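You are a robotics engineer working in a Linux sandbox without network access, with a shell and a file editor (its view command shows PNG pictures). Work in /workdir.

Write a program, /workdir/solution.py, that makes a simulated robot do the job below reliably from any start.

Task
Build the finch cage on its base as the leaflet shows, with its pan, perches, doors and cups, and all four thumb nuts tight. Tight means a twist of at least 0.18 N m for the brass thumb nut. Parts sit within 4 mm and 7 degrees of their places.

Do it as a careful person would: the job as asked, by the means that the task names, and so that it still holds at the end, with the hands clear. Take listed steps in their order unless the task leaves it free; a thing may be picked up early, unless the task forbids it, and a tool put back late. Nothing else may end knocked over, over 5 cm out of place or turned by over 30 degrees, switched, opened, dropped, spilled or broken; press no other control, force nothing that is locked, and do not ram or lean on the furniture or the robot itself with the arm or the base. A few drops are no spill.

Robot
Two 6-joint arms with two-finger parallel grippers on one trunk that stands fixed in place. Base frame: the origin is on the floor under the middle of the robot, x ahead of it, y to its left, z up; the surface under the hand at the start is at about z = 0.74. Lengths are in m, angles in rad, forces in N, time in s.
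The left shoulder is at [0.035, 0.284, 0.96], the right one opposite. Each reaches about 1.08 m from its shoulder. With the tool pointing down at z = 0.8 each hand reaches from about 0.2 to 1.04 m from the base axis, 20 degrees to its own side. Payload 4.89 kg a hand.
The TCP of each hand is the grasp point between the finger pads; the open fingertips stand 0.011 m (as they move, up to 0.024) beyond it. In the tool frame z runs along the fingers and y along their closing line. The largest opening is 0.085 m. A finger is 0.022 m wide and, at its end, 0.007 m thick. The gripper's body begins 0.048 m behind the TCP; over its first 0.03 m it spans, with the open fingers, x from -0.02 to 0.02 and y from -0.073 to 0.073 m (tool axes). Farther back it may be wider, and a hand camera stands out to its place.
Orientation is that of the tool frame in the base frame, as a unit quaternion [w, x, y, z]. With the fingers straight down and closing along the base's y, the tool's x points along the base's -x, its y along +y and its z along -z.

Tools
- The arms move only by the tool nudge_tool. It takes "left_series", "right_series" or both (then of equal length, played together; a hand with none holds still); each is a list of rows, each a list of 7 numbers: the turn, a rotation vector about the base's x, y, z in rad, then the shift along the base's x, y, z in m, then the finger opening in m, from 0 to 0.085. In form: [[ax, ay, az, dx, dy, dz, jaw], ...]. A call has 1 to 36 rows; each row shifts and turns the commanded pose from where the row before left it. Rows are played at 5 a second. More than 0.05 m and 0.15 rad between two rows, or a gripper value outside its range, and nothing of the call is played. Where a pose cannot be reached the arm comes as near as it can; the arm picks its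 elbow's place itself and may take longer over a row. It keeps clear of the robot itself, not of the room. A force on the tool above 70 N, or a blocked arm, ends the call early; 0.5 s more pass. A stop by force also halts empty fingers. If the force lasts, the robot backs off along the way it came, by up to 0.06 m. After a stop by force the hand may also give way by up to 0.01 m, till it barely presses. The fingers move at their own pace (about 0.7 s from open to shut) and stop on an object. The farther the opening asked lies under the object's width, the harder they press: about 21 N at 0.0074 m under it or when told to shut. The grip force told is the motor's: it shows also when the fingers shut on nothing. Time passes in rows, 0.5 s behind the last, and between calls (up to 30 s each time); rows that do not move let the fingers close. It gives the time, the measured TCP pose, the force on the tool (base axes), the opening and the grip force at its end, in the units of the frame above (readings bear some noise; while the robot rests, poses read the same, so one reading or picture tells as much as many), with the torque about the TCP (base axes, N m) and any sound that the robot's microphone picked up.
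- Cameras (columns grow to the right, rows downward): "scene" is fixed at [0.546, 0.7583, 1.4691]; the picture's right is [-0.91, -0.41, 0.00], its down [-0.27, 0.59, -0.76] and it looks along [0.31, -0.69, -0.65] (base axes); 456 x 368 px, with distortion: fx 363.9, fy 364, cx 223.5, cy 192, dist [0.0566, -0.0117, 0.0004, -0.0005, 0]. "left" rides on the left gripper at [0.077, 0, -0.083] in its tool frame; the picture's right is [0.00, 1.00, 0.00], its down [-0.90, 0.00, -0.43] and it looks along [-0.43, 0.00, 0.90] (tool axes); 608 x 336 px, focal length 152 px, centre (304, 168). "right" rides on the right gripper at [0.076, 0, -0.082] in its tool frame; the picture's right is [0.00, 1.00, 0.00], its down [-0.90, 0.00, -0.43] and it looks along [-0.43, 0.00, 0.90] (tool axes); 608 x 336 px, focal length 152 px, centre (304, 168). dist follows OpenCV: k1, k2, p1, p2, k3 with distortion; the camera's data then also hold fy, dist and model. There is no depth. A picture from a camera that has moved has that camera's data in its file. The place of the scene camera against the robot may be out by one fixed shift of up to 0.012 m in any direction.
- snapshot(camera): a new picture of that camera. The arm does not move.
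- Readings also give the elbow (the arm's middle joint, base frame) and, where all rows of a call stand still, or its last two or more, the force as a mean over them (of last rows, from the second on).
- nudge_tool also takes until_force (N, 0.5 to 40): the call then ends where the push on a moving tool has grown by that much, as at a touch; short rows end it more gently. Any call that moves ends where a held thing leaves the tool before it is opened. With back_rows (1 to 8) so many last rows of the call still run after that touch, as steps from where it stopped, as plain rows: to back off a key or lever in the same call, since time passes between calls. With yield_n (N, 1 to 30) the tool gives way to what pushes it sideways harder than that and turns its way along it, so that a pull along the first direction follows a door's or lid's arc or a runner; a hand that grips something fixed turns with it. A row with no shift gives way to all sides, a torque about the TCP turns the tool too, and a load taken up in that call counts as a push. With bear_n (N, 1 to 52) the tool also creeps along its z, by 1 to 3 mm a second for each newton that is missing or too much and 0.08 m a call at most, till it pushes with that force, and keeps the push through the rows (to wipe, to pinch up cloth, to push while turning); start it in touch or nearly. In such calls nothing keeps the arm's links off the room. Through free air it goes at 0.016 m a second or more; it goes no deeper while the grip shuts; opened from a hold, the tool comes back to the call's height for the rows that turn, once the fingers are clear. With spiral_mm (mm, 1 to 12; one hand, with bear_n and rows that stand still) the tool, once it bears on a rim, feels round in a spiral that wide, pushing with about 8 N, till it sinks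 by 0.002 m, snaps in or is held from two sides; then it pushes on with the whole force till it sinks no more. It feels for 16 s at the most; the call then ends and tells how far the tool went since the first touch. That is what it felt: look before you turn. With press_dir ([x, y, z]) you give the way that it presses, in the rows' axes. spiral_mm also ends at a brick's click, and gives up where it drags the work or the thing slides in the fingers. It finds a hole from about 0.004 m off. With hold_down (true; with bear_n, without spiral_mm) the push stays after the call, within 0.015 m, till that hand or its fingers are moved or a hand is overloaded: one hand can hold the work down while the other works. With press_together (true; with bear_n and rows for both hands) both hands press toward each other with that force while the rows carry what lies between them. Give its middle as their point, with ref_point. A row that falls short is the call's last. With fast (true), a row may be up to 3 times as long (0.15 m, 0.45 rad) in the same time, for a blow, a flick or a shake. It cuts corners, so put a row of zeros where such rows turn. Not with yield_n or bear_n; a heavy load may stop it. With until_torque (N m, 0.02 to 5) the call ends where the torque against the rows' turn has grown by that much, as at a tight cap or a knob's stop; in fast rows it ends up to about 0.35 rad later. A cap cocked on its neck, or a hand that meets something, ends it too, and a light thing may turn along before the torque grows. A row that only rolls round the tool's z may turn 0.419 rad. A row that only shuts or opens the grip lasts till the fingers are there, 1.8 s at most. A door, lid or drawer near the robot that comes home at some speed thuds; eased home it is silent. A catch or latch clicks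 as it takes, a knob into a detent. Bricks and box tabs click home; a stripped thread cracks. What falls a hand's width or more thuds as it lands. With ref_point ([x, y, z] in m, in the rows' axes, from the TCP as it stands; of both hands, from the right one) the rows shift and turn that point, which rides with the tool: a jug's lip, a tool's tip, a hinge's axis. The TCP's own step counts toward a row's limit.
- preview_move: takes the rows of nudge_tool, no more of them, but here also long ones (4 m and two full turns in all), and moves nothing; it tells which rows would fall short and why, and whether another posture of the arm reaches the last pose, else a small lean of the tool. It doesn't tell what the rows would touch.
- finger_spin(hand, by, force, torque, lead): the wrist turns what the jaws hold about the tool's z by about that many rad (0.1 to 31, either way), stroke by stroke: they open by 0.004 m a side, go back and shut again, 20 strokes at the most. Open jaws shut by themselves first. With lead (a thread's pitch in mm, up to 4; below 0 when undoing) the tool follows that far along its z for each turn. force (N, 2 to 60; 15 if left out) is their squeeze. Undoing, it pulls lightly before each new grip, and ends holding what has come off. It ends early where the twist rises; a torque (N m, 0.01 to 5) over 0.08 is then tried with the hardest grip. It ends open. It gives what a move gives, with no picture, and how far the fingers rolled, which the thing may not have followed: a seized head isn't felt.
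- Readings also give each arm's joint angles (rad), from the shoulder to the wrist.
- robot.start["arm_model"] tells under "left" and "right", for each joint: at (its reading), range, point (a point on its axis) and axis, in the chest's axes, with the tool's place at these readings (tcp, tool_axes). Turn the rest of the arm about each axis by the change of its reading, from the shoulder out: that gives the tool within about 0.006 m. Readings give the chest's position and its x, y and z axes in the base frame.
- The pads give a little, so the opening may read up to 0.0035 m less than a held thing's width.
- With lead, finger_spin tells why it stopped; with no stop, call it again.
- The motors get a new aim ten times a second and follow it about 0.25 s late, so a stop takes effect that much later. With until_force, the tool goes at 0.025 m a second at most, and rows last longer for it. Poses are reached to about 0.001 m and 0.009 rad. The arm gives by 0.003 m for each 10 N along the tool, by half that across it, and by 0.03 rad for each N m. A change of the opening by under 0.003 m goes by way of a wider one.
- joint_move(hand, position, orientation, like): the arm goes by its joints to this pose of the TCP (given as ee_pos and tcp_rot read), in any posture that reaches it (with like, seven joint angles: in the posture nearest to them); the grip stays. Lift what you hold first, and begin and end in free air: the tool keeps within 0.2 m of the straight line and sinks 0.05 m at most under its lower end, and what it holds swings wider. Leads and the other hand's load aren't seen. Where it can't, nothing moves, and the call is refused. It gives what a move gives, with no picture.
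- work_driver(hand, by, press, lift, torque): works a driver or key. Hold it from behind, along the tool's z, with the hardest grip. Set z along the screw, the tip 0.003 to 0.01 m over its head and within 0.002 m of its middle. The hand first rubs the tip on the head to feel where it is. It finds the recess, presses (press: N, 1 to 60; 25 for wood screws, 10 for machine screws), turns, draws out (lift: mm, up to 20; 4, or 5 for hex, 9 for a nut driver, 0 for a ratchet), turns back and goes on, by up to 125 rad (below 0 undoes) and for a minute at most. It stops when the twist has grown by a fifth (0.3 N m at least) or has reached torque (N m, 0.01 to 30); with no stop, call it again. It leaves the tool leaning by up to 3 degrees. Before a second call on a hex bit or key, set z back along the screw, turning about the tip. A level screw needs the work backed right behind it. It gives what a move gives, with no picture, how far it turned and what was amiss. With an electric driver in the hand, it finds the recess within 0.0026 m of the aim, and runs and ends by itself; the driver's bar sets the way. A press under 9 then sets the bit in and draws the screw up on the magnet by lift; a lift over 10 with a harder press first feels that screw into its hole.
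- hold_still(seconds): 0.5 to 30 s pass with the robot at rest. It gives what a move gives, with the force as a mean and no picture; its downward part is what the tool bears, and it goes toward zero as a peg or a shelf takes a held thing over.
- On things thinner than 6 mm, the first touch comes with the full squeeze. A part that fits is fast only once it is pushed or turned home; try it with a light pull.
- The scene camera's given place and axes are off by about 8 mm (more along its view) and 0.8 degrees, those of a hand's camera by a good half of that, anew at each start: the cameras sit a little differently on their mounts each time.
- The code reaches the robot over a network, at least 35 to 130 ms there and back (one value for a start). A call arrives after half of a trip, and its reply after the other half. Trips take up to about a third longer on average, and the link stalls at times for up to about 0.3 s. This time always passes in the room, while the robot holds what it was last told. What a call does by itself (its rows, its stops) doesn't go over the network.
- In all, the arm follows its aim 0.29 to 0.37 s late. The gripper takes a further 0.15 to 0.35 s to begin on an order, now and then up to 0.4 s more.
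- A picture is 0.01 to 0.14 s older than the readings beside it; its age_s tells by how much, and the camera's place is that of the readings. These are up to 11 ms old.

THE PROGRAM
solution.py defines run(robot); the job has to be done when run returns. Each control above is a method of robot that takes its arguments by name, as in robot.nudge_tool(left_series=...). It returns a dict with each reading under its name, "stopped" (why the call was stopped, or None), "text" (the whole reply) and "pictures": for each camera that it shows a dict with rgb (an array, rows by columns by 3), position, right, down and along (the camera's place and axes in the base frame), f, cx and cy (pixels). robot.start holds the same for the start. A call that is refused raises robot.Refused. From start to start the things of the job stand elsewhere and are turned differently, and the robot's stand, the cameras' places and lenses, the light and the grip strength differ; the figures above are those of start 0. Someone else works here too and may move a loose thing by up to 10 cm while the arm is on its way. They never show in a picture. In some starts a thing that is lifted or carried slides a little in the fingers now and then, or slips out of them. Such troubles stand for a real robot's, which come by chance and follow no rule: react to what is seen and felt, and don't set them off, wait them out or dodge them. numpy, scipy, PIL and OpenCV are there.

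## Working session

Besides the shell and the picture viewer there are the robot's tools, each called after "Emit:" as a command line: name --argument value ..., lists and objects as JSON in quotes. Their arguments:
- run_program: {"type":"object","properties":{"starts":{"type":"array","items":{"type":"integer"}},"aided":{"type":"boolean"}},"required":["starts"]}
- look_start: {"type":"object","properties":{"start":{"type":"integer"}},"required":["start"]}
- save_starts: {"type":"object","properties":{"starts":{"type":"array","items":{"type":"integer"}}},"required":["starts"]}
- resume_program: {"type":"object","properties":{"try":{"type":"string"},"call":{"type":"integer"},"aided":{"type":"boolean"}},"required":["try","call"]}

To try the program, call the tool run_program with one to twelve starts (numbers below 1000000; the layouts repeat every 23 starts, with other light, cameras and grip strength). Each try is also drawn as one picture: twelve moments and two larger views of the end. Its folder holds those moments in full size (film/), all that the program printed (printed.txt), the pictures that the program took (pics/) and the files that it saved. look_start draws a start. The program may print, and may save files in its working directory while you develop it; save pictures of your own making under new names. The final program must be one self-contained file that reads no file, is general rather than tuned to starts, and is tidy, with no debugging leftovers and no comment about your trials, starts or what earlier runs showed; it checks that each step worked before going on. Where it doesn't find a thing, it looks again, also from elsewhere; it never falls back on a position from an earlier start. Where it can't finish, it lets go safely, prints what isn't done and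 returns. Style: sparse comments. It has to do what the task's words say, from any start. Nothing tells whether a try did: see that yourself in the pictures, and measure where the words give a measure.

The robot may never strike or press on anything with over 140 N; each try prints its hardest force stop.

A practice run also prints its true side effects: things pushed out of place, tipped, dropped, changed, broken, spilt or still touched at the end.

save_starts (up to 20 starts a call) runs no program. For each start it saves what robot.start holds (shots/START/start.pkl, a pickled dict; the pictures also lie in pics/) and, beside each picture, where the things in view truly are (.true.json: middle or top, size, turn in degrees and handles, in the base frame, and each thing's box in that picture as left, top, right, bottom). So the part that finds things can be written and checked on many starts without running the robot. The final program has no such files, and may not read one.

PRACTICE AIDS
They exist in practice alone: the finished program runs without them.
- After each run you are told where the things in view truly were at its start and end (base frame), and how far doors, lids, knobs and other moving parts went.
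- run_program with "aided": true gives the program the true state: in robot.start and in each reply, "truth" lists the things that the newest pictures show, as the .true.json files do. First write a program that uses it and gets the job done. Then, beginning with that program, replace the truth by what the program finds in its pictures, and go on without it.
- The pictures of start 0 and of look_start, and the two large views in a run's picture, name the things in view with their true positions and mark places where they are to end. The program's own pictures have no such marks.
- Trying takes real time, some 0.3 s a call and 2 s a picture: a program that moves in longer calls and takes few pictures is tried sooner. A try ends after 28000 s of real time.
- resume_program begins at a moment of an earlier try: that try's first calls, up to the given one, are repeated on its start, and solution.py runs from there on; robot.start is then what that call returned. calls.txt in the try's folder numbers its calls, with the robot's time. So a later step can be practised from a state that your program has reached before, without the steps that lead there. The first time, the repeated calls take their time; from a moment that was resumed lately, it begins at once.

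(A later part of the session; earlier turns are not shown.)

```bash
cd /workdir; cat src/10_geom.py src/20_shape.py
```

```text
"""Builds the finch cage in the leaflet's order: pan, posts, back and front, ends,
perches, doors, roof, thumb nuts, cups.

Poses are 4x4 matrices in metres; the parts' shapes are written in millimetres.
"""
import functools
import itertools

import cv2
import numpy as np
from scipy.spatial.distance import cdist
from scipy.spatial.transform import Rotation

MM = 0.001
DEG = np.pi / 180
X, Y, Z = np.eye(3)
SIDES = {"left": 1, "right": -1}


# ---------------------------------------------------------------- poses

def unit(v):
    v = np.asarray(v, float)
    return v / (np.linalg.norm(v, axis=-1, keepdims=True) + 1e-12)


def norm(v):
    return np.linalg.norm(v, axis=-1)


def pose(R=None, p=(0, 0, 0)):
    R, p = np.eye(3) if R is None else np.asarray(R), np.asarray(p, float)
    T = np.zeros(np.broadcast_shapes(R.shape[:-2], p.shape[:-1]) + (4, 4))
    T[..., :3, :3], T[..., :3, 3], T[..., 3, 3] = R, p, 1
    return T


def shift(p):
    return pose(None, p)


def mm(x, y, z):
    return shift(np.array([x, y, z]) * MM)


def turn(v):
    return pose(Rotation.from_rotvec(v).as_matrix())


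def rot(axis, degrees):
    return turn(np.multiply.outer(np.asarray(degrees) * DEG, axis))


def twist(x):
    x = np.asarray(x, float)
    return pose(Rotation.from_rotvec(x[..., 3:]).as_matrix(), x[..., :3])


def rotvec(T):
    return Rotation.from_matrix(T[..., :3, :3]).as_rotvec()


def inv(T):
    R = np.swapaxes(T[..., :3, :3], -1, -2)
    return pose(R, -(R @ T[..., :3, 3:])[..., 0])


def at(T):
    return T[..., :3, 3]


def carry(T, points):
    return points @ np.swapaxes(T[..., :3, :3], -1, -2) + T[..., None, :3, 3]


def spot(T, x, y, z):
    return at(T @ mm(x, y, z))


def about(point, T):
    return shift(point) @ T @ shift(-np.asarray(point))


def mirrored(T, side):
    flip = np.array([1.0, side, 1, 1])
    return T * flip * flip[:, None]


def apart(A, B):
    """Distance and angle between two poses."""
    cos = ((A[..., :3, :3] * B[..., :3, :3]).sum((-1, -2)) - 1) / 2
    return norm(at(A) - at(B)), np.arccos(np.clip(cos, -1, 1))


def between(A, B, step, swing):
    """Poses after A up to B, at most step and swing apart."""
    dist, angle = apart(A, B)
    n = int(max(1, np.ceil(dist / step - 1e-6), np.ceil(angle / swing - 1e-6)))
    t = np.arange(1, n + 1)[:, None] / n
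    return pose((turn(t * rotvec(B @ inv(A))) @ A)[:, :3, :3], at(A) + t * (at(B) - at(A)))


def tool_axes(along, closing):
    """Tool orientation with the fingers along one direction, closing near the other."""
    z = unit(along)
    x = unit(np.cross(closing, z))
    return np.stack(np.broadcast_arrays(x, np.cross(z, x), z), -1)


DOWN = pose(np.diag([-1.0, 1, -1]))


def leaning(lean, heading=0, roll=0):
    """Tool orientation: fingers down, tipped forward by lean, then headed about the vertical."""
    return rot(Z, heading) @ rot(Y, -np.asarray(lean)) @ rot(Z, roll) @ DOWN


def grid(*axes):
    return np.array(list(itertools.product(*axes)), float)


# ---------------------------------------------------------------- the robot's body

SHOULDER = np.array([0.06, 0.42, 0.96])
UPPER_ARM, FOREARM, WRIST_SIDE, WRIST_OUT, WRIST_TO_TCP = 0.425, 0.392, 0.134, 0.1, 0.242
JOINT_LOW = np.array([-2.9, -1.6, 0.0, -1.1, 0.25, -2.98])
JOINT_HIGH = np.array([2.9, 1.9, 2.78, 4.68, 2.89, 2.98])
CAMERA = pose(np.array([[0, 1, 0], [-0.9025, 0, -0.4307], [-0.4307, 0, 0.9025]]).T, (0.077, 0, -0.083))


def solve_arm(side, T):
    """Elbow-up joint angles, spare reach, and the elbow and wrist points for tool poses T."""
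    flip = np.array([1.0, side, 1])
    R = T[..., :3, :3] * flip * flip[:, None]
    wrist = at(T) * flip - SHOULDER - WRIST_TO_TCP * R[..., 2]
    span = np.maximum(np.hypot(wrist[..., 0], wrist[..., 1]), WRIST_SIDE)
    pan = np.arctan2(wrist[..., 1], wrist[..., 0]) + np.arcsin(WRIST_SIDE / span)
    out = np.stack([np.cos(pan), np.sin(pan), 0 * pan], -1)
    across = np.cross(Z, out)
    B = np.stack([out, across, np.broadcast_to(Z, out.shape)], -2) @ R @ DOWN[:3, :3]
    pitch = np.arctan2(B[..., 0, 2], B[..., 2, 2])
    inner = wrist + WRIST_SIDE * across - WRIST_OUT * (
        np.cos(pitch)[..., None] * out - np.sin(pitch)[..., None] * Z)
    dist = norm(inner)
    bend = np.arccos(np.clip((dist**2 - UPPER_ARM**2 - FOREARM**2) / (2 * UPPER_ARM * FOREARM), -1, 1))
    lift = np.arctan2((inner * out).sum(-1), inner[..., 2]) - np.arctan2(
        FOREARM * np.sin(bend), UPPER_ARM + FOREARM * np.cos(bend))
    elbow = UPPER_ARM * (np.sin(lift)[..., None] * out + np.cos(lift)[..., None] * Z)
    q = np.stack([-pan, lift, bend, lift + bend - pitch, np.arccos(np.clip(B[..., 1, 2], -1, 1)),
                  np.arctan2(B[..., 1, 0], B[..., 1, 1])], -1)
    points = np.stack([elbow, inner, inner - WRIST_SIDE * across, wrist], -2)
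    return q, UPPER_ARM + FOREARM - dist, (points + SHOULDER) * flip


def tool_pose(side, q):
    pan, lift, bend, nod, swing, roll = np.moveaxis(q, -1, 0) / DEG
    T = (shift(SHOULDER) @ rot(Z, -pan) @ rot(Y, lift) @ shift(UPPER_ARM * Z) @ rot(Y, bend) @ shift(FOREARM * Z)
         @ rot(Y, -nod) @ shift((WRIST_OUT, -WRIST_SIDE, 0)) @ rot(X, swing - 90) @ shift(-WRIST_TO_TCP * Z)
         @ rot(Z, roll) @ DOWN)
    return mirrored(T, side)


def fingertip(jaw):
    """How far the fingertips stand beyond the TCP."""
    return np.sqrt(0.057**2 - (jaw / 2 - 0.0054) ** 2) - 0.0325


def hand_balls(jaw):
    """The gripper and its camera as balls (x, y, z, radius) in the tool frame; pads first."""
    h, tip = jaw / 2 / MM, fingertip(jaw) / MM
    pads = [(x, s * (h + 3.8), tip - z, 3.8) for s in (1, -1) for x in (-7.8, 0, 7.8)
            for z in (3.2, 10, 17, 24, 31)]
    crank = np.array([55 + h / 6, -63 - h * 0.56])
    knuckle = np.array([h + 25.5, tip - 51])
    links = [(x, h + 8, tip - 42, 8) for x in (-11, 0, 11)]
    links += [(x, h + 17, tip - 46, 7.5) for x in (-6, 6)]
    links += [(x, *(knuckle + t * (crank - knuckle)), 8) for x in (-6, 6) for t in (0, 0.33, 0.66, 1)]
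    links += [(x, (h + 21) / 2, (tip - 122) / 2, 10) for x in (-10, 10)]
    links += [(x, -y, z, r) for x, y, z, r in links]
    body = [(0, 20, -88, 31), (0, -20, -88, 31), (0, 0, -112, 43), (0, 0, -145, 43), (0, 0, -180, 44),
            (0, 0, -215, 46), (0, 0, -255, 50), (62, 0, -120, 14)]
    body += [(82 + 9 * a, 11 * b, -94 + 4.5 * a, 17) for a in (1, -1) for b in (1, -1)]
    return np.array(pads + links + body) * MM


PAD_BALLS = 30
ARM_MIX = np.array([[1 - t, t, 0, 0] for t in np.linspace(0, 1, 8)]
                   + [[0, 1.2, -0.2, 0], [0, 0.5, 0.5, 0], [0, 0, 1.15, -0.15], [0, 0, 0.55, 0.45]])
ARM_RADII = np.array([0.07, 0.055] + [0.048] * 5 + [0.05] * 5)


def moved_balls(T, balls):
    centres = carry(T, balls[:, :3])
    return np.concatenate([centres, np.broadcast_to(balls[:, 3:], centres.shape[:-1] + (1,))], -1)


def arm_balls(side, T):
    centres = ARM_MIX @ solve_arm(side, T)[2]
    return np.concatenate([centres, np.broadcast_to(ARM_RADII[:, None], centres.shape[:-1] + (1,))], -1)


# ---------------------------------------------------------------- shapes

EDGE, WIRE, FLANK = 0, 1, 2


class Shape:
    """Marks that a camera can see (edges, wires, flanks of round bars) and solid boxes."""

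    def __init__(self, spacing=6):
        self.spacing = spacing
        self.marks = np.zeros((0, 16))  # point, direction, two face normals, kind, radius, weight, group
        self.boxes = np.zeros((0, 7))  # middle, half sizes, opaque
        self.spots = np.zeros((0, 3))  # points that show the part's colour
        self.group = 0

    def add(self, points, along, n1, n2, kind, radius, weight):
        rest = [np.broadcast_to(v, points.shape) for v in (along, n1, n2)]
        tail = np.broadcast_to([kind, radius * MM, weight, self.group], (len(points), 4))
        self.marks = np.vstack([self.marks, np.hstack([points * MM, *rest, tail])])

    def line(self, a, b, n1=0, n2=0, kind=EDGE, radius=0, weight=1, count=None):
        a, b = np.array(a, float), np.array(b, float)
        n = count or max(2, int(round(norm(b - a) / self.spacing)))
        self.add(a + (np.arange(n)[:, None] + 0.5) / n * (b - a), unit(b - a), n1, n2, kind, radius, weight)

    def wire(self, *path, radius, weight=1, count=None):
        for a, b in zip(path, path[1:]):
            self.line(a, b, kind=WIRE, radius=radius, weight=weight, count=count)

    def bar(self, a, b, radius, weight=1):
        for s in (1, -1):
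            self.line(a, b, kind=FLANK, radius=s * radius, weight=weight)

    def circle(self, middle, radius, face=Z, wall=1, wire=0, weight=1, count=24):
        """A round rim between a flat face and a wall facing out (1) or in (-1), or a wire ring."""
        u = unit(np.cross(face, X if abs(face[0]) < 0.9 else Y))
        angle = (np.arange(count)[:, None] + 0.5) * 2 * np.pi / count
        out = np.cos(angle) * u + np.sin(angle) * np.cross(face, u)
        normals = (0, 0) if wire else (face, out if wall > 0 else face)
        self.add(middle + radius * out, np.cross(face, out), *normals, WIRE if wire else EDGE, wire, weight)

    def outline(self, xs, ys, zs, weight=1):
        """The twelve edges of a box."""
        spans = np.sort(np.array([xs, ys, zs], float))
        for k, i, j in itertools.product(range(3), (0, 1), (0, 1)):
            u, v = (k + 1) % 3, (k + 2) % 3
            ends = np.zeros((2, 3))
            ends[:, k], ends[:, u], ends[:, v] = spans[k], spans[u, i], spans[v, j]
            self.line(*ends, np.eye(3)[u] * (2 * i - 1), np.eye(3)[v] * (2 * j - 1), weight=weight)

    def rim(self, hx, hy, z, trim=0, weight=1):
        """A level rectangle of edges, seen from above."""
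        for s in (1, -1):
            self.line((s * hx, trim - hy, z), (s * hx, hy - trim, z), Z, Z, weight=weight)
            self.line((trim - hx, s * hy, z), (hx - trim, s * hy, z), Z, Z, weight=weight)

    def solid(self, xs, ys, zs, opaque=True):
        spans = np.array([xs, ys, zs], float) * MM
        self.boxes = np.vstack([self.boxes, [*spans.mean(1), *np.ptp(spans, axis=1) / 2, opaque]])

    def block(self, xs, ys, zs, weight=1):
        self.outline(xs, ys, zs, weight)
        self.solid(xs, ys, zs)

    def paint(self, radius, z, count=10):
        self.spots = np.vstack([self.spots, at(rot(Z, np.arange(count) * 360 / count) @ mm(radius, 0, z))])

    def only(self, group):
        part = Shape()
        part.marks, part.boxes = self.marks[self.marks[:, 15] == group], self.boxes
        return part

    def balls(self, step=0.016):
        """Small balls over the boxes' surfaces, for a part that moves."""
        points = []
        for box in self.boxes:
            half = np.maximum(box[3:6] - 0.0015, 0)
            cells = grid(*(np.linspace(-h, h, int(np.ceil(2 * h / step)) + 1) for h in half))
            points.append(box[:3] + cells[(abs(cells) >= half - 1e-9).any(1)])
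        points = np.vstack(points)
        return np.c_[points, np.full(len(points), 0.0015)]


def both(v):
    return -v, v


def thinned(marks, count):
    return marks[np.unique(np.linspace(0, len(marks) - 1, count).astype(int))]


class Solids:
    """Boxes at poses, for clearance and sight lines."""

    def __init__(self, placed):
        placed = [(boxes, T) for boxes, T in placed if len(boxes)]
        self.frames = np.concatenate([T @ shift(b[:, :3]) for b, T in placed] + [np.zeros((0, 4, 4))])
        boxes = np.vstack([b for b, _ in placed] + [np.zeros((0, 7))])
        self.half, self.opaque = boxes[:, 3:6], boxes[:, 6] > 0
        self.back = inv(self.frames)
        self.extent = (abs(self.frames[:, :3, :3]) @ self.half[:, :, None])[..., 0]

    def gaps(self, balls, limit=0.03):
        """Each ball's distance to the nearest box, counted up to limit."""
        flat = balls.reshape(-1, 4)
        gaps = np.full(len(flat), limit)
        low = np.ascontiguousarray((flat[:, :3] - flat[:, 3:] - limit).T)
        high = np.ascontiguousarray((flat[:, :3] + flat[:, 3:] + limit).T)
        starts, ends = at(self.frames) - self.extent, at(self.frames) + self.extent
        for k in np.flatnonzero((starts < high.max(1)).all(1) & (ends > low.min(1)).all(1)):
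            near = np.flatnonzero((low[2] < ends[k, 2]) & (low[1] < ends[k, 1]) & (high[1] > starts[k, 1]))
            near = near[(low[0, near] < ends[k, 0]) & (high[0, near] > starts[k, 0])]
            if len(near):
                over = abs(carry(self.back[k], flat[near, :3])) - self.half[k]
                dist = norm(np.maximum(over, 0)) + np.minimum(over.max(1), 0)
                gaps[near] = np.minimum(gaps[near], dist - flat[near, 3])
        return gaps.reshape(balls.shape[:-1])

    def hide(self, eye, points):
        back, half = self.back[self.opaque], self.half[self.opaque, None] - 0.0004
        start = carry(back, eye[None])
        way = carry(back, points) - start + 1e-12
        a, b = (-half - start) / way, (half - start) / way
        enter, leave = np.minimum(a, b).max(-1), np.maximum(a, b).min(-1)
        return ((enter < leave) & (leave > 0) & (enter < 1 - 0.002 / norm(points - eye))).any(0)
```

```bash
cd /workdir; cat src/30_vision.py
```

```text
# ---------------------------------------------------------------- seeing

TONES = np.array([[0.33, 0.34, 0.33], [1.1, -1.1, 0], [0.55, 0.55, -1.1]], np.float32)
CONTRAST = 0.035
BINS, UNSEEN = 12, -128
COLOURS = {"red": ((0, 1.4, -0.9), 0.15, 0.5), "yellow": ((0, -0.5, 1), 0.08, 0.5), "blue": ((0, -0.5, -1), 0.5, 1.1)}


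class Lens:
    """What is learnt about a hand camera: how it sits on its mount and how it shows the board."""

    def __init__(self):
        self.mount, self.board = np.eye(4), np.zeros(3)


def evenly_sharp(image):
    """Brings the pictures of soft and of crisp cameras to about the same sharpness."""
    grey = image.mean(2)
    fine, coarse = (np.hypot(*np.gradient(g)) for g in (grey, cv2.GaussianBlur(grey, (0, 0), 1.5)))
    strong = coarse >= np.quantile(coarse, 0.99)
    gain = np.clip(8 * (2 * coarse[strong].mean() / (fine[strong].mean() + 1e-6) - 1), -0.3, 2.6)
    image = image + float(gain) * (image - cv2.GaussianBlur(image, (0, 0), 0.9))
    return np.maximum(cv2.GaussianBlur(image, (0, 0), 0.5), -10)


def halved(maps):
    maps = np.maximum(maps[..., :-1:2], maps[..., 1::2])
    return np.maximum(maps[..., :-1:2, :], maps[..., 1::2, :])


class View:
    """One picture of a hand camera, with the robot's balls that may hide things in it."""

    def __init__(self, picture, lens, tools, balls):
        self.lens, self.tools, self.balls = lens, tools, balls
        axes = Rotation.from_matrix(np.array([picture[k] for k in ("right", "down", "along")]).T)
        self.given = pose(axes.as_matrix(), picture["position"])
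        self.f, self.centre = picture["f"], np.array([picture["cx"], picture["cy"]]) - 0.5
        self.rgb = np.asarray(picture["rgb"])
        self.size = np.array(self.rgb.shape[1::-1])
        self.tones = np.log(evenly_sharp(self.rgb.astype(np.float32)) + 40) @ TONES.T
        self.maps = {}

    @property
    def T(self):
        return self.given @ self.lens.mount

    def pixels(self, local):
        return self.centre + self.f * local[..., :2] / np.maximum(local[..., 2:], 1e-3)

    def project(self, points):
        return self.pixels(carry(inv(self.T), points))

    def rays(self, uv):
        uv = np.asarray(uv, float)
        return unit(np.concatenate([(uv - self.centre) / self.f, np.ones_like(uv[..., :1])], -1)) @ self.T[:3, :3].T

    def on_level(self, uv, z):
        rays = self.rays(uv)
        return at(self.T) + rays * (z - self.T[2, 3]) / np.minimum(rays[..., 2:], -1e-3)

    def inside(self, uv, border=3):
        return ((uv > border) & (uv < self.size - 1 - border)).all(-1)

    def sees(self, points, solids=None):
        eye = at(self.T)
        to_ball = self.balls[:, :3] - eye
        ahead = (to_ball @ self.T[:3, 2] > 0) & (norm(to_ball) > self.balls[:, 3] + 0.01)
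        to_ball, radius = to_ball[ahead], self.balls[ahead, 3] + 0.001
        seen = self.inside(self.project(points))
        sight = points[seen] - eye
        depth = unit(sight) @ to_ball.T
        behind = (depth > 0) & (depth < norm(sight)[:, None] + 0.002) & ((to_ball**2).sum(1) - depth**2 < radius**2)
        seen[seen] = ~behind.any(1)
        if solids and seen.any():
            seen[seen] = ~solids.hide(eye, points[seen])
        return seen

    def sample(self, image, uv):
        uv = uv.astype(np.float32)
        return cv2.remap(image, uv[..., 0], uv[..., 1], cv2.INTER_CUBIC, borderMode=cv2.BORDER_REPLICATE)

    def clear(self):
        """Where the robot does not cover the picture, in cells of 4 pixels."""
        cells = np.stack(np.meshgrid(*map(np.arange, self.size // 4)), -1) * 4 + 1.5
        seen = self.sees(at(self.T) + self.rays(cells.reshape(-1, 2))).reshape(cells.shape[:2])
        return cv2.morphologyEx(seen.astype(np.uint8), cv2.MORPH_OPEN, np.ones((3, 3)))

    def lines(self):
        """How much of an edge (0) or a wire (1) lies in each cell of 2 pixels, for each direction."""
        maps = []
        taps = grid(range(-4, 5), range(-4, 5)).reshape(9, 9, 2)[..., ::-1]
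        for angle in np.arange(BINS) * np.pi / BINS:
            n = np.array([np.cos(angle), np.sin(angle)])
            u, v = taps @ n, taps @ [-n[1], n[0]]
            kernel = u * np.exp(-u**2 / (2 * 0.6**2) - v**2 / (2 * 1.8**2))
            slope = cv2.filter2D(self.tones, -1, (kernel / (kernel * u).sum()).astype(np.float32))
            a, b = (cv2.warpAffine(slope, np.c_[np.eye(2), s * n], self.size.tolist()) for s in both(1.1))
            power = np.maximum(np.array([slope * slope, -a * b]) @ np.ones(3, np.float32), 0)
            maps.append(halved((255 * power / (power + CONTRAST**2)).astype(np.uint8)))
        return np.stack(maps, 1)

    def evidence(self, cell):
        """Blurred lines in cells of so many pixels, less the clutter around them."""
        if cell not in self.maps:
            maps = self.lines
            while maps.shape[-1] * cell > self.size[0]:
                maps = halved(maps)
            maps = np.array([[cv2.GaussianBlur(m, (0, 0), 0.6) for m in group] for group in maps], np.float32)
            clutter = np.array([cv2.GaussianBlur(m, (0, 0), 2) for m in maps.mean(1)])
            maps = ((maps - 0.6 * clutter[:, None]) / 2.01).astype(np.int8).reshape(2 * BINS, *maps.shape[2:])
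            clear = cv2.resize(self.clear, maps.shape[:0:-1], interpolation=cv2.INTER_NEAREST)
            maps[:, np.pad(clear[1:-1, 1:-1], 1) == 0] = UNSEEN
            self.maps[cell] = maps
        return self.maps[cell]

    def cue(self, name):
        """How much each pixel looks like mesh, or like a colour set against the board's own."""
        if name not in self.maps:
            if name == "mesh":
                wires = np.array([cv2.GaussianBlur(m, (0, 0), 2.5) for m in self.lines[WIRE]])
                crossing = np.max([np.minimum(wires, np.roll(wires, k, 0)).max(0) for k in (4, 5, 6)], 0)
                value = cv2.resize(crossing, self.size.tolist()) / 70 - 0.1
            else:
                weights, low, high = COLOURS[name]
                value = ((self.tones - self.lens.board) @ weights - low) / (high - low)
            self.maps[name] = (255 * np.clip(value, 0, 1)).astype(np.uint8)
        return self.maps[name]


def trace(view, marks, T):
    """Where marks fall in the picture if T takes them to the camera's frame: pixels, normals,
    half widths and whether they face the camera."""
    R = np.swapaxes(T[..., :3, :3], -1, -2)
    points, along = carry(T, marks[:, :3]), marks[:, 3:6] @ R
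    side = np.cross(along, unit(points))
    facing = (((marks[:, 6:9] @ R) * points).sum(-1) <= 0) | (((marks[:, 9:12] @ R) * points).sum(-1) <= 0)
    facing &= (norm(side) > 0.25) & (points[..., 2] > 0.015)
    side = unit(side)
    uv, flank = view.pixels(points), view.pixels(points + side * marks[:, 13:14])
    normal = unit(side[..., :2])
    width = abs(((flank - uv) * normal).sum(-1))
    return np.where(marks[:, 12:13] == FLANK, flank, uv), normal, width, facing


def shown(view, shape, T, placed=()):
    """The marks of a shape at T that this view can show."""
    points = carry(T, shape.marks[:, :3])
    points = points + unit(at(view.T) - points) * abs(shape.marks[:, 13:14]) * 2
    seen = trace(view, shape.marks, inv(view.T) @ T)[3]
    seen[seen] = view.sees(points[seen], Solids([(shape.boxes, T), *placed]))
    return shape.marks[seen]


def profiles(view, marks, T, offsets):
    """How much each mark looks like itself at these pixel offsets across it."""
    uv, normal, width, _ = trace(view, marks, T)
    wire = marks[:, 12:13] == WIRE

    def slope(extra, aside):
        middle = uv + aside * normal[:, ::-1] * (1, -1)
        a, b = (view.sample(view.tones, middle[:, None] + normal[:, None] * (offsets + extra + s)[..., None])
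                for s in both(0.5))
        return b - a

    half = np.hypot(width, 0.8)[:, None] * wire
    a, b, c, d = (slope(extra, aside) for extra in both(half) for aside in both(1.2))
    crosswise = np.minimum(*(np.where(wire, -1, 1) * (p * q).sum(-1) for p, q in ((a, d), (b, c))))
    flanks = np.sqrt(np.maximum((a * b).sum(-1), 0) * np.maximum((c * d).sum(-1), 0))
    return uv, normal, np.sqrt(np.maximum(crosswise, np.clip(width[:, None] - 1, 0, 0.5) * flanks))


def peaks(view, marks, T, reach, keep=4):
    """The best few places across each mark: their offsets and strengths (0 to 1)."""
    offsets = np.arange(-reach - 0.5, reach + 0.75, 0.5)
    uv, normal, curve = profiles(view, marks, T, offsets)
    before, mid, after = curve[:, :-2], curve[:, 1:-1], curve[:, 2:]
    where = offsets[1:-1] + np.clip(0.25 * (after - before) / (2 * mid - before - after + 1e-9), -0.3, 0.3)
    strength = np.where((mid > before) & (mid >= after), mid, 0)
    best = np.argsort(-strength, 1)[:, :keep]
    strength = np.take_along_axis(strength, best, 1)
    strength = strength**2 / (strength**2 + CONTRAST**2) * np.sqrt(strength / (strength[:, :1] + 1e-9))
    return uv, normal, np.take_along_axis(where, best, 1), strength


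def align(sights, slack, reaches):
    """Fits parameters, each expected within its slack of zero, so that marks lie on what the
    pictures show. A sight is (view, function from parameters to marks and their camera-frame pose)."""
    x = np.zeros(len(slack))
    information = np.eye(len(x))
    for reach in reaches if sights else ():
        rows = []
        for view, model in sights:
            marks, T = model(x * slack)
            uv, normal, where, strength = peaks(view, marks, T, reach)
            moves = [((trace(view, *model((x + step) * slack))[0] - uv) * normal).sum(1) / 0.01
                     for step in 0.01 * np.eye(len(x))]
            rows.append((np.array(moves).T, where, strength, marks[:, 14]))
        J, where, strength, weight = (np.concatenate(column) for column in zip(*rows))
        dx = np.zeros(len(x))
        for sigma in np.geomspace(0.55 * reach, max(0.2 * reach, 0.35), 10):
            odds = strength * np.exp(-0.5 * ((where - (J @ dx)[:, None]) / sigma) ** 2)
            total = odds.sum(1) + 1e-9
            w = weight * total / (total + 0.25) / (2 * sigma) ** 2
            information = (J.T * w) @ J + np.eye(len(x))
            dx = np.linalg.solve(information, (J.T * w) @ ((odds * where).sum(1) / total) - x)
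        x = x + dx
    return x * slack, np.sqrt(np.diag(np.linalg.inv(information))) * slack


def still(view):
    return np.eye(4)


def agreement(views, shape, T, placed=(), frame=still):
    """The share of the visible marks that the pictures show within a pixel or so."""
    found = total = 0
    for view in views:
        marks = shown(view, shape, frame(view) @ T, placed)
        if len(marks):
            _, _, where, strength = peaks(view, marks, inv(view.T) @ frame(view) @ T, 2)
            found += marks[:, 14] @ (strength * np.exp(-0.5 * (where / 0.7) ** 2)).max(1)
            total += marks[:, 14].sum()
    return found / max(total, 0.25 * shape.marks[:, 14].sum())


def refine(views, shape, T, slack, reaches=(4, 2, 1.5), placed=(), frame=still, pivot=None):
    """Improves the pose T. Slack is in mm and degrees along the axes of pivot (T itself if left
    out); frame gives, for each view, the pose of whatever T is measured from."""
    pivot = T if pivot is None else pivot
    rest = inv(pivot) @ T
    sights = []
    for view in views:
        marks, lead = shown(view, shape, frame(view) @ T, placed), inv(view.T) @ frame(view) @ pivot
        if len(marks):
            sights.append((view, lambda x, marks=marks, lead=lead: (marks, lead @ twist(x) @ rest)))
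    x, _ = align(sights, np.array(slack) * np.repeat([MM, DEG], 3), reaches)
    return pivot @ twist(x) @ rest


def likeness(views, marks, poses, cell):
    """A quick score for many poses at once."""
    if len(poses) > 1000:
        return np.concatenate([likeness(views, marks, poses[i:i + 1000], cell) for i in range(0, len(poses), 1000)])
    marks = marks.astype(np.float32)
    points, along, n1, n2 = (marks[:, k:k + 3].T for k in (0, 3, 6, 9))
    layer, flank = np.int32(BINS) * (marks[:, 12] == WIRE), marks[:, 13] * (marks[:, 12] == FLANK)
    found = total = 0
    for view in views:
        maps, f, centre = view.evidence(cell), view.f / cell, ((view.centre + 0.5) / cell).tolist()
        T = inv(view.T) @ poses
        eye, T = at(inv(T)).astype(np.float32), T.astype(np.float32)
        x, y, z = (T[:, k, :3] @ points + T[:, k, 3:] for k in range(3))
        dx, dy, dz = (T[:, k, :3] @ along for k in range(3))
        nx, ny = y * dz - z * dy, z * dx - x * dz
        if flank.any():
            out = flank / (np.sqrt(nx * nx + ny * ny) + 1e-9)
            x, y = x + out * nx, y + out * ny
        scale = float(f) / np.maximum(z, 1e-3)
        u = np.clip(x * scale + centre[0], 0, maps.shape[2] - 1).astype(np.int32)
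        v = np.clip(y * scale + centre[1], 0, maps.shape[1] - 1).astype(np.int32)
        direction = (np.arctan2(ny, nx) * (BINS / np.pi) + (BINS + 0.5)).astype(np.int32) % BINS
        value = maps.take(((layer + direction) * maps.shape[1] + v) * maps.shape[2] + u)
        facing = (eye @ n1 >= (points * n1).sum(0)) | (eye @ n2 >= (points * n2).sum(0))
        seen = facing & (value != UNSEEN)
        found = found + (seen * value) @ marks[:, 14]
        total = total + 0.6 * (seen @ marks[:, 14]) + 0.4 * (facing @ marks[:, 14])
    return found / np.maximum(total, 1) / 127


def climb(judge, poses, middle, jitter, random, cells, keep):
    """Lets the most promising poses wander to where judge(poses, cell) likes them better. Jitter
    is the first step in mm and degrees along the world's axes. Gives poses and scores, best first."""
    scores = judge(poses, cells[0])
    for k, cell in enumerate(cells):
        poses = poses[np.argsort(-scores)[:20 * keep]]
        crowding = np.tril(cdist(*[at(poses @ middle)] * 2) < 0.02, -1).sum(1)
        poses = poses[crowding < max(2, 0.4 * keep * 0.7**k)][:max(4, int(keep * 0.7**k))]
        steps = random.normal(size=(len(poses) * 40, 6)) * jitter * np.repeat([MM, DEG], 3) * 0.7**k
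        steps[::40] = 0
        poses = np.repeat(poses, 40, 0)
        poses = about(at(poses @ middle), twist(steps)) @ poses
        scores = judge(poses, cell)
        best = scores.reshape(-1, 40).argmax(1) + np.arange(0, len(poses), 40)
        poses, scores = poses[best], scores[best]
    order = np.argsort(-scores)
    return poses[order], scores[order]


def vote(views, cue, points):
    """The mean of a cue over the pictures of each point, near pictures counting most."""
    found = total = np.zeros(points.shape[:-1])
    for view in views:
        uv = view.project(points)
        u, v = np.moveaxis(np.clip(uv + 0.5, 0, view.size - 1).astype(int), -1, 0)
        weight = view.clear[v // 4, u // 4] * view.inside(uv) * (0.3 / np.maximum(norm(points - at(view.T)), 0.2)) ** 4
        found, total = found + weight * view.cue(cue)[v, u] / 255, total + weight
    return found / (total + 0.15)
```

```bash
cd /workdir; cat src/40_parts.py src/42_kinds.py
```

```text
# ---------------------------------------------------------------- the kit
# The cage's frame lies on the work board under the middle of the base, x towards the leaflet.

TABLE, PAN_FLOOR, RECESS, RAIL, POST_TOP, ROOF_TOP, ROD_TOP = -12, 6, 29.7, 33.7, 174, 182, 191
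ROD_X, ROD_Y = 65, 100
BRACKET_X, BRACKET_Z, DOOR_X, RING_Y, RING_Z = 44.5, 92.5, 45, 27, 75.5
OUTLINE, DETAIL, TELLTALE = 0, 1, 2


def fixture_shape():
    s = Shape(12)
    s.rim(48, 83, RAIL, trim=4)
    s.rim(83, 118, RAIL, trim=33)
    s.line((-245, -435, 0), (-245, 435, 0), Z, Z, weight=0.6)
    s.line((-83, -78, 23), (-83, 78, 23), -X, -X)
    for a in both(1):
        s.line((-240, a * 440, 0), (200, a * 440, 0), Z, Z, weight=0.6)
        s.line((-83, a * 83, 9), (-83, a * 83, 21), -X, -X)
        for b in both(1):
            x, y = a * ROD_X, b * ROD_Y
            s.wire((x, y, 40), (x, y, 180), radius=2.5, weight=1.5)
            s.line((a * 83, b * 91, RECESS), (a * 83, b * 115, RECESS), Z, Z)
            s.line((a * 56, b * 118, RECESS), (a * 80, b * 118, RECESS), Z, Z)
            s.solid((x - 2.5, x + 2.5), (y - 2.5, y + 2.5), (RECESS, ROD_TOP))
            s.solid((a * 63, a * 95), (b * 98, b * 130), (0, 7))
            s.solid((-131 + a * 53, -131 + a * 68), (b * 353, b * 377), (0, 26))
            s.solid((-131 + a * 39, -109 + a * 39), (269 + b * 24, 269 + b * 39), (0, 16))
            s.solid((119 + a * 38, 143 + a * 38), (333 + b * 88, 333 + b * 103), (0, 26))
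            s.solid((-137 + a * 32.5, -110 + a * 32.5), (-265 + b * 36, -265 + b * 44), (0, 17), False)
        s.solid((a * 48, a * 83), both(88), (0, RAIL))
        s.solid(both(53), (a * 83, a * 118), (0, RAIL))
        s.solid(both(83), (a * 83, a * 118), (0, RECESS))
    s.solid(both(83), both(83), (0, 8))
    s.solid((-245, 245), both(440), (-60, 0))
    s.solid((-270, 600), (-1200, 590), (-90, TABLE))
    s.solid((-520, 600), both(1200), (-200, -70), False)
    return s


def leaflet_shape():
    s = Shape(14)
    s.rim(150, 210, 0)
    s.solid(both(150), both(210), (-4, 0))
    s.solid((-150, 60), both(200), (-140, -4))
    return s


def pan_shape():
    s = Shape(8)
    s.block((-2.5, 0), both(80), (0, 22.5))
    s.block((-21, -2.5), both(11), (4, 22))
    s.wire((123.6, -72, 10.8), (123.6, 72, 10.8), radius=0.9)
    for a in both(1):
        s.wire((2, a * 78.8, 10.8), (116, a * 78.8, 10.8), radius=0.9)
    s.solid((0, 125), both(80), (0, 12), False)
    return s


def post_shape():
    s = Shape(10)
    s.outline(both(9.8), both(9.8), (0, 144))
    s.solid(both(10), both(10), (0, 144))
    for out in (X, Y, -X, -Y):
        s.line(9.3 * out + 6 * Z, 9.3 * out + 136 * Z, out, out, kind=WIRE, radius=2.2)
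    return s


def panel_shape(width, mesh_from=3):
    """A mesh panel standing on z = 0, its outer face towards +y."""
    s = Shape(9)
    x = width / 2 - 1.5
    s.wire((-x, 0, 1.5), (x, 0, 1.5), (x, 0, 136.5), (-x, 0, 136.5), (-x, 0, 1.5), radius=1.5)
    s.solid(both(width / 2), both(1.5), (0, 138), False)
    s.group = DETAIL
    xs = 12.7 * np.arange(-int(x / 12.7), int(x / 12.7) + 1)
    zs = [z for z in 69 + 12.7 * np.arange(-5, 6) if z > mesh_from]
    for x in xs:
        s.wire((x, 0.5, zs[0]), (x, 0.5, zs[-1]), radius=0.45, weight=0.5, count=len(zs) - 1)
    for z in zs:
        s.wire((xs[0], -0.5, z), (xs[-1], -0.5, z), radius=0.45, weight=0.5, count=len(xs) - 1)
    s.group, s.spacing = TELLTALE, 5
    return s


def back_shape(mesh_from=3):
    s = panel_shape(188, mesh_from)
    for x in both(BRACKET_X):
        s.line((x - 6, -13.7, 91.5), (x + 6, -13.7, 91.5))
        for a in both(1):
            s.wire((x + a * 10, -2, 103.5), (x + a * 10, -13.5, 103.5), radius=0.6)
        s.solid((x - 10.5, x + 10.5), (-13.5, -1.5), (91, 104), False)
    return s


def front_shape():
    s = back_shape(mesh_from=60)
    s.spacing = 8
    for x in both(DOOR_X):
        s.wire((x - 20, 0, 11), (x + 20, 0, 11), radius=1.2)
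        s.wire((x - 20, 0, 56.5), (x + 20, 0, 56.5), radius=1.2)
        for a in both(1):
            for edge in (25.9, 34.3):
                s.line((x + a * edge, 7.5, 5), (x + a * edge, 7.5, 48))
            s.solid((x + a * 25.9, x + a * 34.3), (1.5, 8), (0, 58))
    return s


def end_shape():
    s = panel_shape(118)
    s.circle(np.array([0, RING_Y, RING_Z]), 19.5, wire=0.9)
    for x in both(5):
        s.wire((x, -1.5, 61), (x, -1.5, 74), radius=0.9)
    s.solid(both(20), (1.5, 47.5), (RING_Z - 1.5, RING_Z + 1.5), False)
    return s


def door_shape():
    s = Shape(6)
    s.wire((-28.8, 0, 1.2), (28.8, 0, 1.2), (28.8, 0, 58.8), (-28.8, 0, 58.8), (-28.8, 0, 1.2), radius=1.2)
    s.solid(both(30), both(1.2), (0, 60), False)
    s.group = DETAIL
    for k in 9.5 * np.arange(-2.5, 3):
        s.wire((k, 0, 6.25), (k, 0, 53.75), radius=0.5, weight=0.5, count=5)
        s.wire((-23.75, 0, 30 + k), (23.75, 0, 30 + k), radius=0.5, weight=0.5, count=5)
    s.group = TELLTALE
    s.block(both(5.9), (1.2, 21), (35.5, 52.5))
    s.spots = grid(both(4), (3, 12), (38, 50)) * MM
    return s


def perch_shape():
    s = Shape(7)
    s.bar(-61.5 * X, 61.5 * X, 5)
    s.group = TELLTALE
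    for a in both(1):
        s.circle(a * 61.5 * X, 5, a * X, weight=1.5, count=10)
    s.solid(both(61.5), both(5), both(5), False)
    s.group = DETAIL
    s.wire(-58 * X, 58 * X, radius=4.8, weight=0.5)
    return s


def roof_shape():
    s = Shape(11)
    s.rim(76, 112, 7)
    s.rim(53.5, 88.5, 7)
    s.bar((0, -29, 41.5), (0, 29, 41.5), 6.7)
    s.solid(both(6.7), both(29), (35, 48))
    s.solid(both(54), both(89), (0, 5), False)
    s.group = DETAIL
    for a in both(1):
        s.line((a * 76, -110, 0), (a * 76, 110, 0), a * X, a * X, weight=0.5)
        s.line((-74, a * 112, 0), (74, a * 112, 0), a * Y, a * Y, weight=0.5)
        s.wire((0, a * 38, 8), (0, a * 38, 36), radius=1.3)
        s.solid((a * 53.5, a * 76), both(112), (0, 7))
        s.solid(both(54), (a * 88.5, a * 112), (0, 7))
        s.solid(both(1.5), (a * 29, a * 39.5), (5, 43), False)
        for b in both(1):
            s.circle(np.array([a * ROD_X, b * ROD_Y, 7]), 2.9, wall=-1, count=8)
    return s


def nut_shape():
    s = Shape(3)
    s.circle(13 * Z, 13)
    s.solid(both(13), both(13), (0, 13), False)
    s.group = DETAIL
    s.circle(13 * Z, 2.5, wall=-1, count=8)
    s.circle(3 * Z, 13, -Z, weight=0.7)
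    s.bar(3 * Z, 13 * Z, 13)
    s.paint(12, 4)
    s.paint(12, 12)
    return s


def cup_shape():
    s = Shape(4)
    s.circle(37.5 * Z, 20.6, wire=1.3, weight=1.5)
    s.bar(22 * Z, 34 * Z, 20.3)
    s.bar(1 * Z, 17 * Z, 14.3)
    s.circle(0.3 * Z, 13.7, -Z, count=16)
    s.circle(20.8 * Z, 19.8, -Z)
    for radius, z in ((13, 1), (19.5, 22), (21, 37)):
        s.paint(radius, z, 12)
    s.solid(both(22), both(22), (20, 38), False)
    s.solid(both(15), both(15), (0, 20), False)
    for hx, hy in ((19, 9), (15, 15), (9, 19)):
        s.solid(both(hx), both(hy), (22, 36))
    return s


FIXTURE, LEAFLET = fixture_shape(), leaflet_shape()
LEAFLET_POSE = mm(174.6, 0, 136) @ rot(Y, -60)


class Kind:
    """A sort of part. Rests are the ways it can lie: (turn, height of its middle, play in tilt and
    height, share). Twins are the turns that leave it the same, lookalikes those that only keep its outline."""

    def __init__(self, name, shape, middle, rests, twins=(), lookalikes=(), cue=None, round_about=None):
        self.name, self.shape, self.rests, self.cue, self.round_about = name, shape, rests, cue, round_about
        self.middle = mm(*middle)
        self.balls = shape.balls()
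        self.size = norm(self.balls[:, :3] - at(self.middle)).max()
        self.twins, self.lookalikes = (about(at(self.middle), np.array([np.eye(4), *turns]))
                                       for turns in (twins, lookalikes))
        levers = norm(np.cross(np.eye(3)[:, None], self.balls[:, :3] - at(self.middle))).max(1)
        self.play = np.r_[1, 1, 1, np.minimum(0.06 / levers, 3)]  # mm and degrees that move it about a mm
        self.wobble = 1 if rests[0][2] else 0.1
        self.outline = thinned(shape.marks[np.isin(shape.marks[:, 15], [OUTLINE] if len(lookalikes) else [OUTLINE, TELLTALE])], 48)

    def centre(self, T):
        return at(T @ self.middle)

    def resting(self, cage, xy, random):
        """Random ways to lie with the middle over these points."""
        turns, *numbers = zip(*self.rests)
        height, tilt, play, share = np.array(numbers, float)
        pick = random.choice(len(share), len(xy), p=share / share.sum())
        a, b, c, d = random.uniform(-1, 1, (4, len(xy)))
        tipped = rot(Z, 180 * a) @ rot(X, tilt[pick] * b) @ rot(Z, 180 * c) @ np.array(turns)[pick]
        return shift(ground(cage, xy, height[pick] + play[pick] * d)) @ tipped @ inv(self.middle)


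class Part:
    def __init__(self, kind):
        self.kind, self.T, self.seat = kind, None, None


LEVEL, FACE_DOWN, FACE_UP = np.eye(4), rot(X, -90), rot(X, 90)
FLIPS = [rot(axis, 180) for axis in (X, Y, Z)]
PANEL_RESTS = [(LEVEL, 69, 5, 0, 1), (FACE_DOWN, 16, 16, 10, 2)]
CUP_RESTS = [(LEVEL, 19, 0, 0, 1), (rot(X, 73), 19, 3, 2, 4), (FLIPS[0], 19, 0, 0, 0.5)]

PAN = Kind("pan", pan_shape(), (52, 0, 11), [(LEVEL, 11, 0, 0, 1)])
POST = Kind("post", post_shape(), (0, 0, 72), [(LEVEL, 72, 0, 0, 1), (FACE_DOWN, 10, 0, 0, 1)],
            twins=rot(Z, [90, 180, 270]))
BACK = Kind("back", back_shape(), (0, 0, 69), PANEL_RESTS, lookalikes=FLIPS, cue="mesh")
FRONT = Kind("front", front_shape(), (0, 0, 69), PANEL_RESTS, lookalikes=FLIPS, cue="mesh")
END = Kind("end", end_shape(), (0, 0, 69),
           [(FACE_DOWN, 40, 44, 12, 6), (rot(X, -58), 38, 2, 3, 1), (rot(X, -50), 45, 2, 3, 1),
            (FACE_UP, 10, 12, 9, 1), (LEVEL, 69, 8, 1, 1)], lookalikes=FLIPS, cue="mesh")
DOOR = Kind("door", door_shape(), (0, 0, 30),
            [(FACE_DOWN, 21, 1, 1, 2), (rot(X, -60), 16, 2, 1, 2), (FACE_DOWN, 18, 50, 8, 5),
             (FACE_UP, 2, 1, 1, 1), (LEVEL, 30, 5, 1, 1)],
            lookalikes=[a @ b for a in (LEVEL, FLIPS[2]) for b in rot(Y, [0, 90, 180, 270])][1:], cue="red")
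PERCH = Kind("perch", perch_shape(), (0, 0, 0), [(LEVEL, 5, 0, 0, 1), (LEVEL, 17, 0, 0, 1)],
             twins=FLIPS[2:], round_about=X)
ROOF = Kind("roof", roof_shape(), (0, 0, 7), [(LEVEL, 7, 0, 0, 2), (LEVEL, 14, 5, 6, 1)], twins=FLIPS[2:], cue="mesh")
NUT = Kind("thumb nut", nut_shape(), (0, 0, 8), [(LEVEL, 8, 0, 0, 1)], cue="yellow", round_about=Z)
SEED_CUP = Kind("yellow cup", cup_shape(), (0, 0, 19), CUP_RESTS, cue="yellow", round_about=Z)
WATER_CUP = Kind("blue cup", cup_shape(), (0, 0, 19), CUP_RESTS, cue="blue", round_about=Z)
KIT = {PAN: 1, POST: 4, FRONT: 1, BACK: 1, ROOF: 1, DOOR: 2, END: 2, PERCH: 2, SEED_CUP: 1, WATER_CUP: 1, NUT: 4}
```

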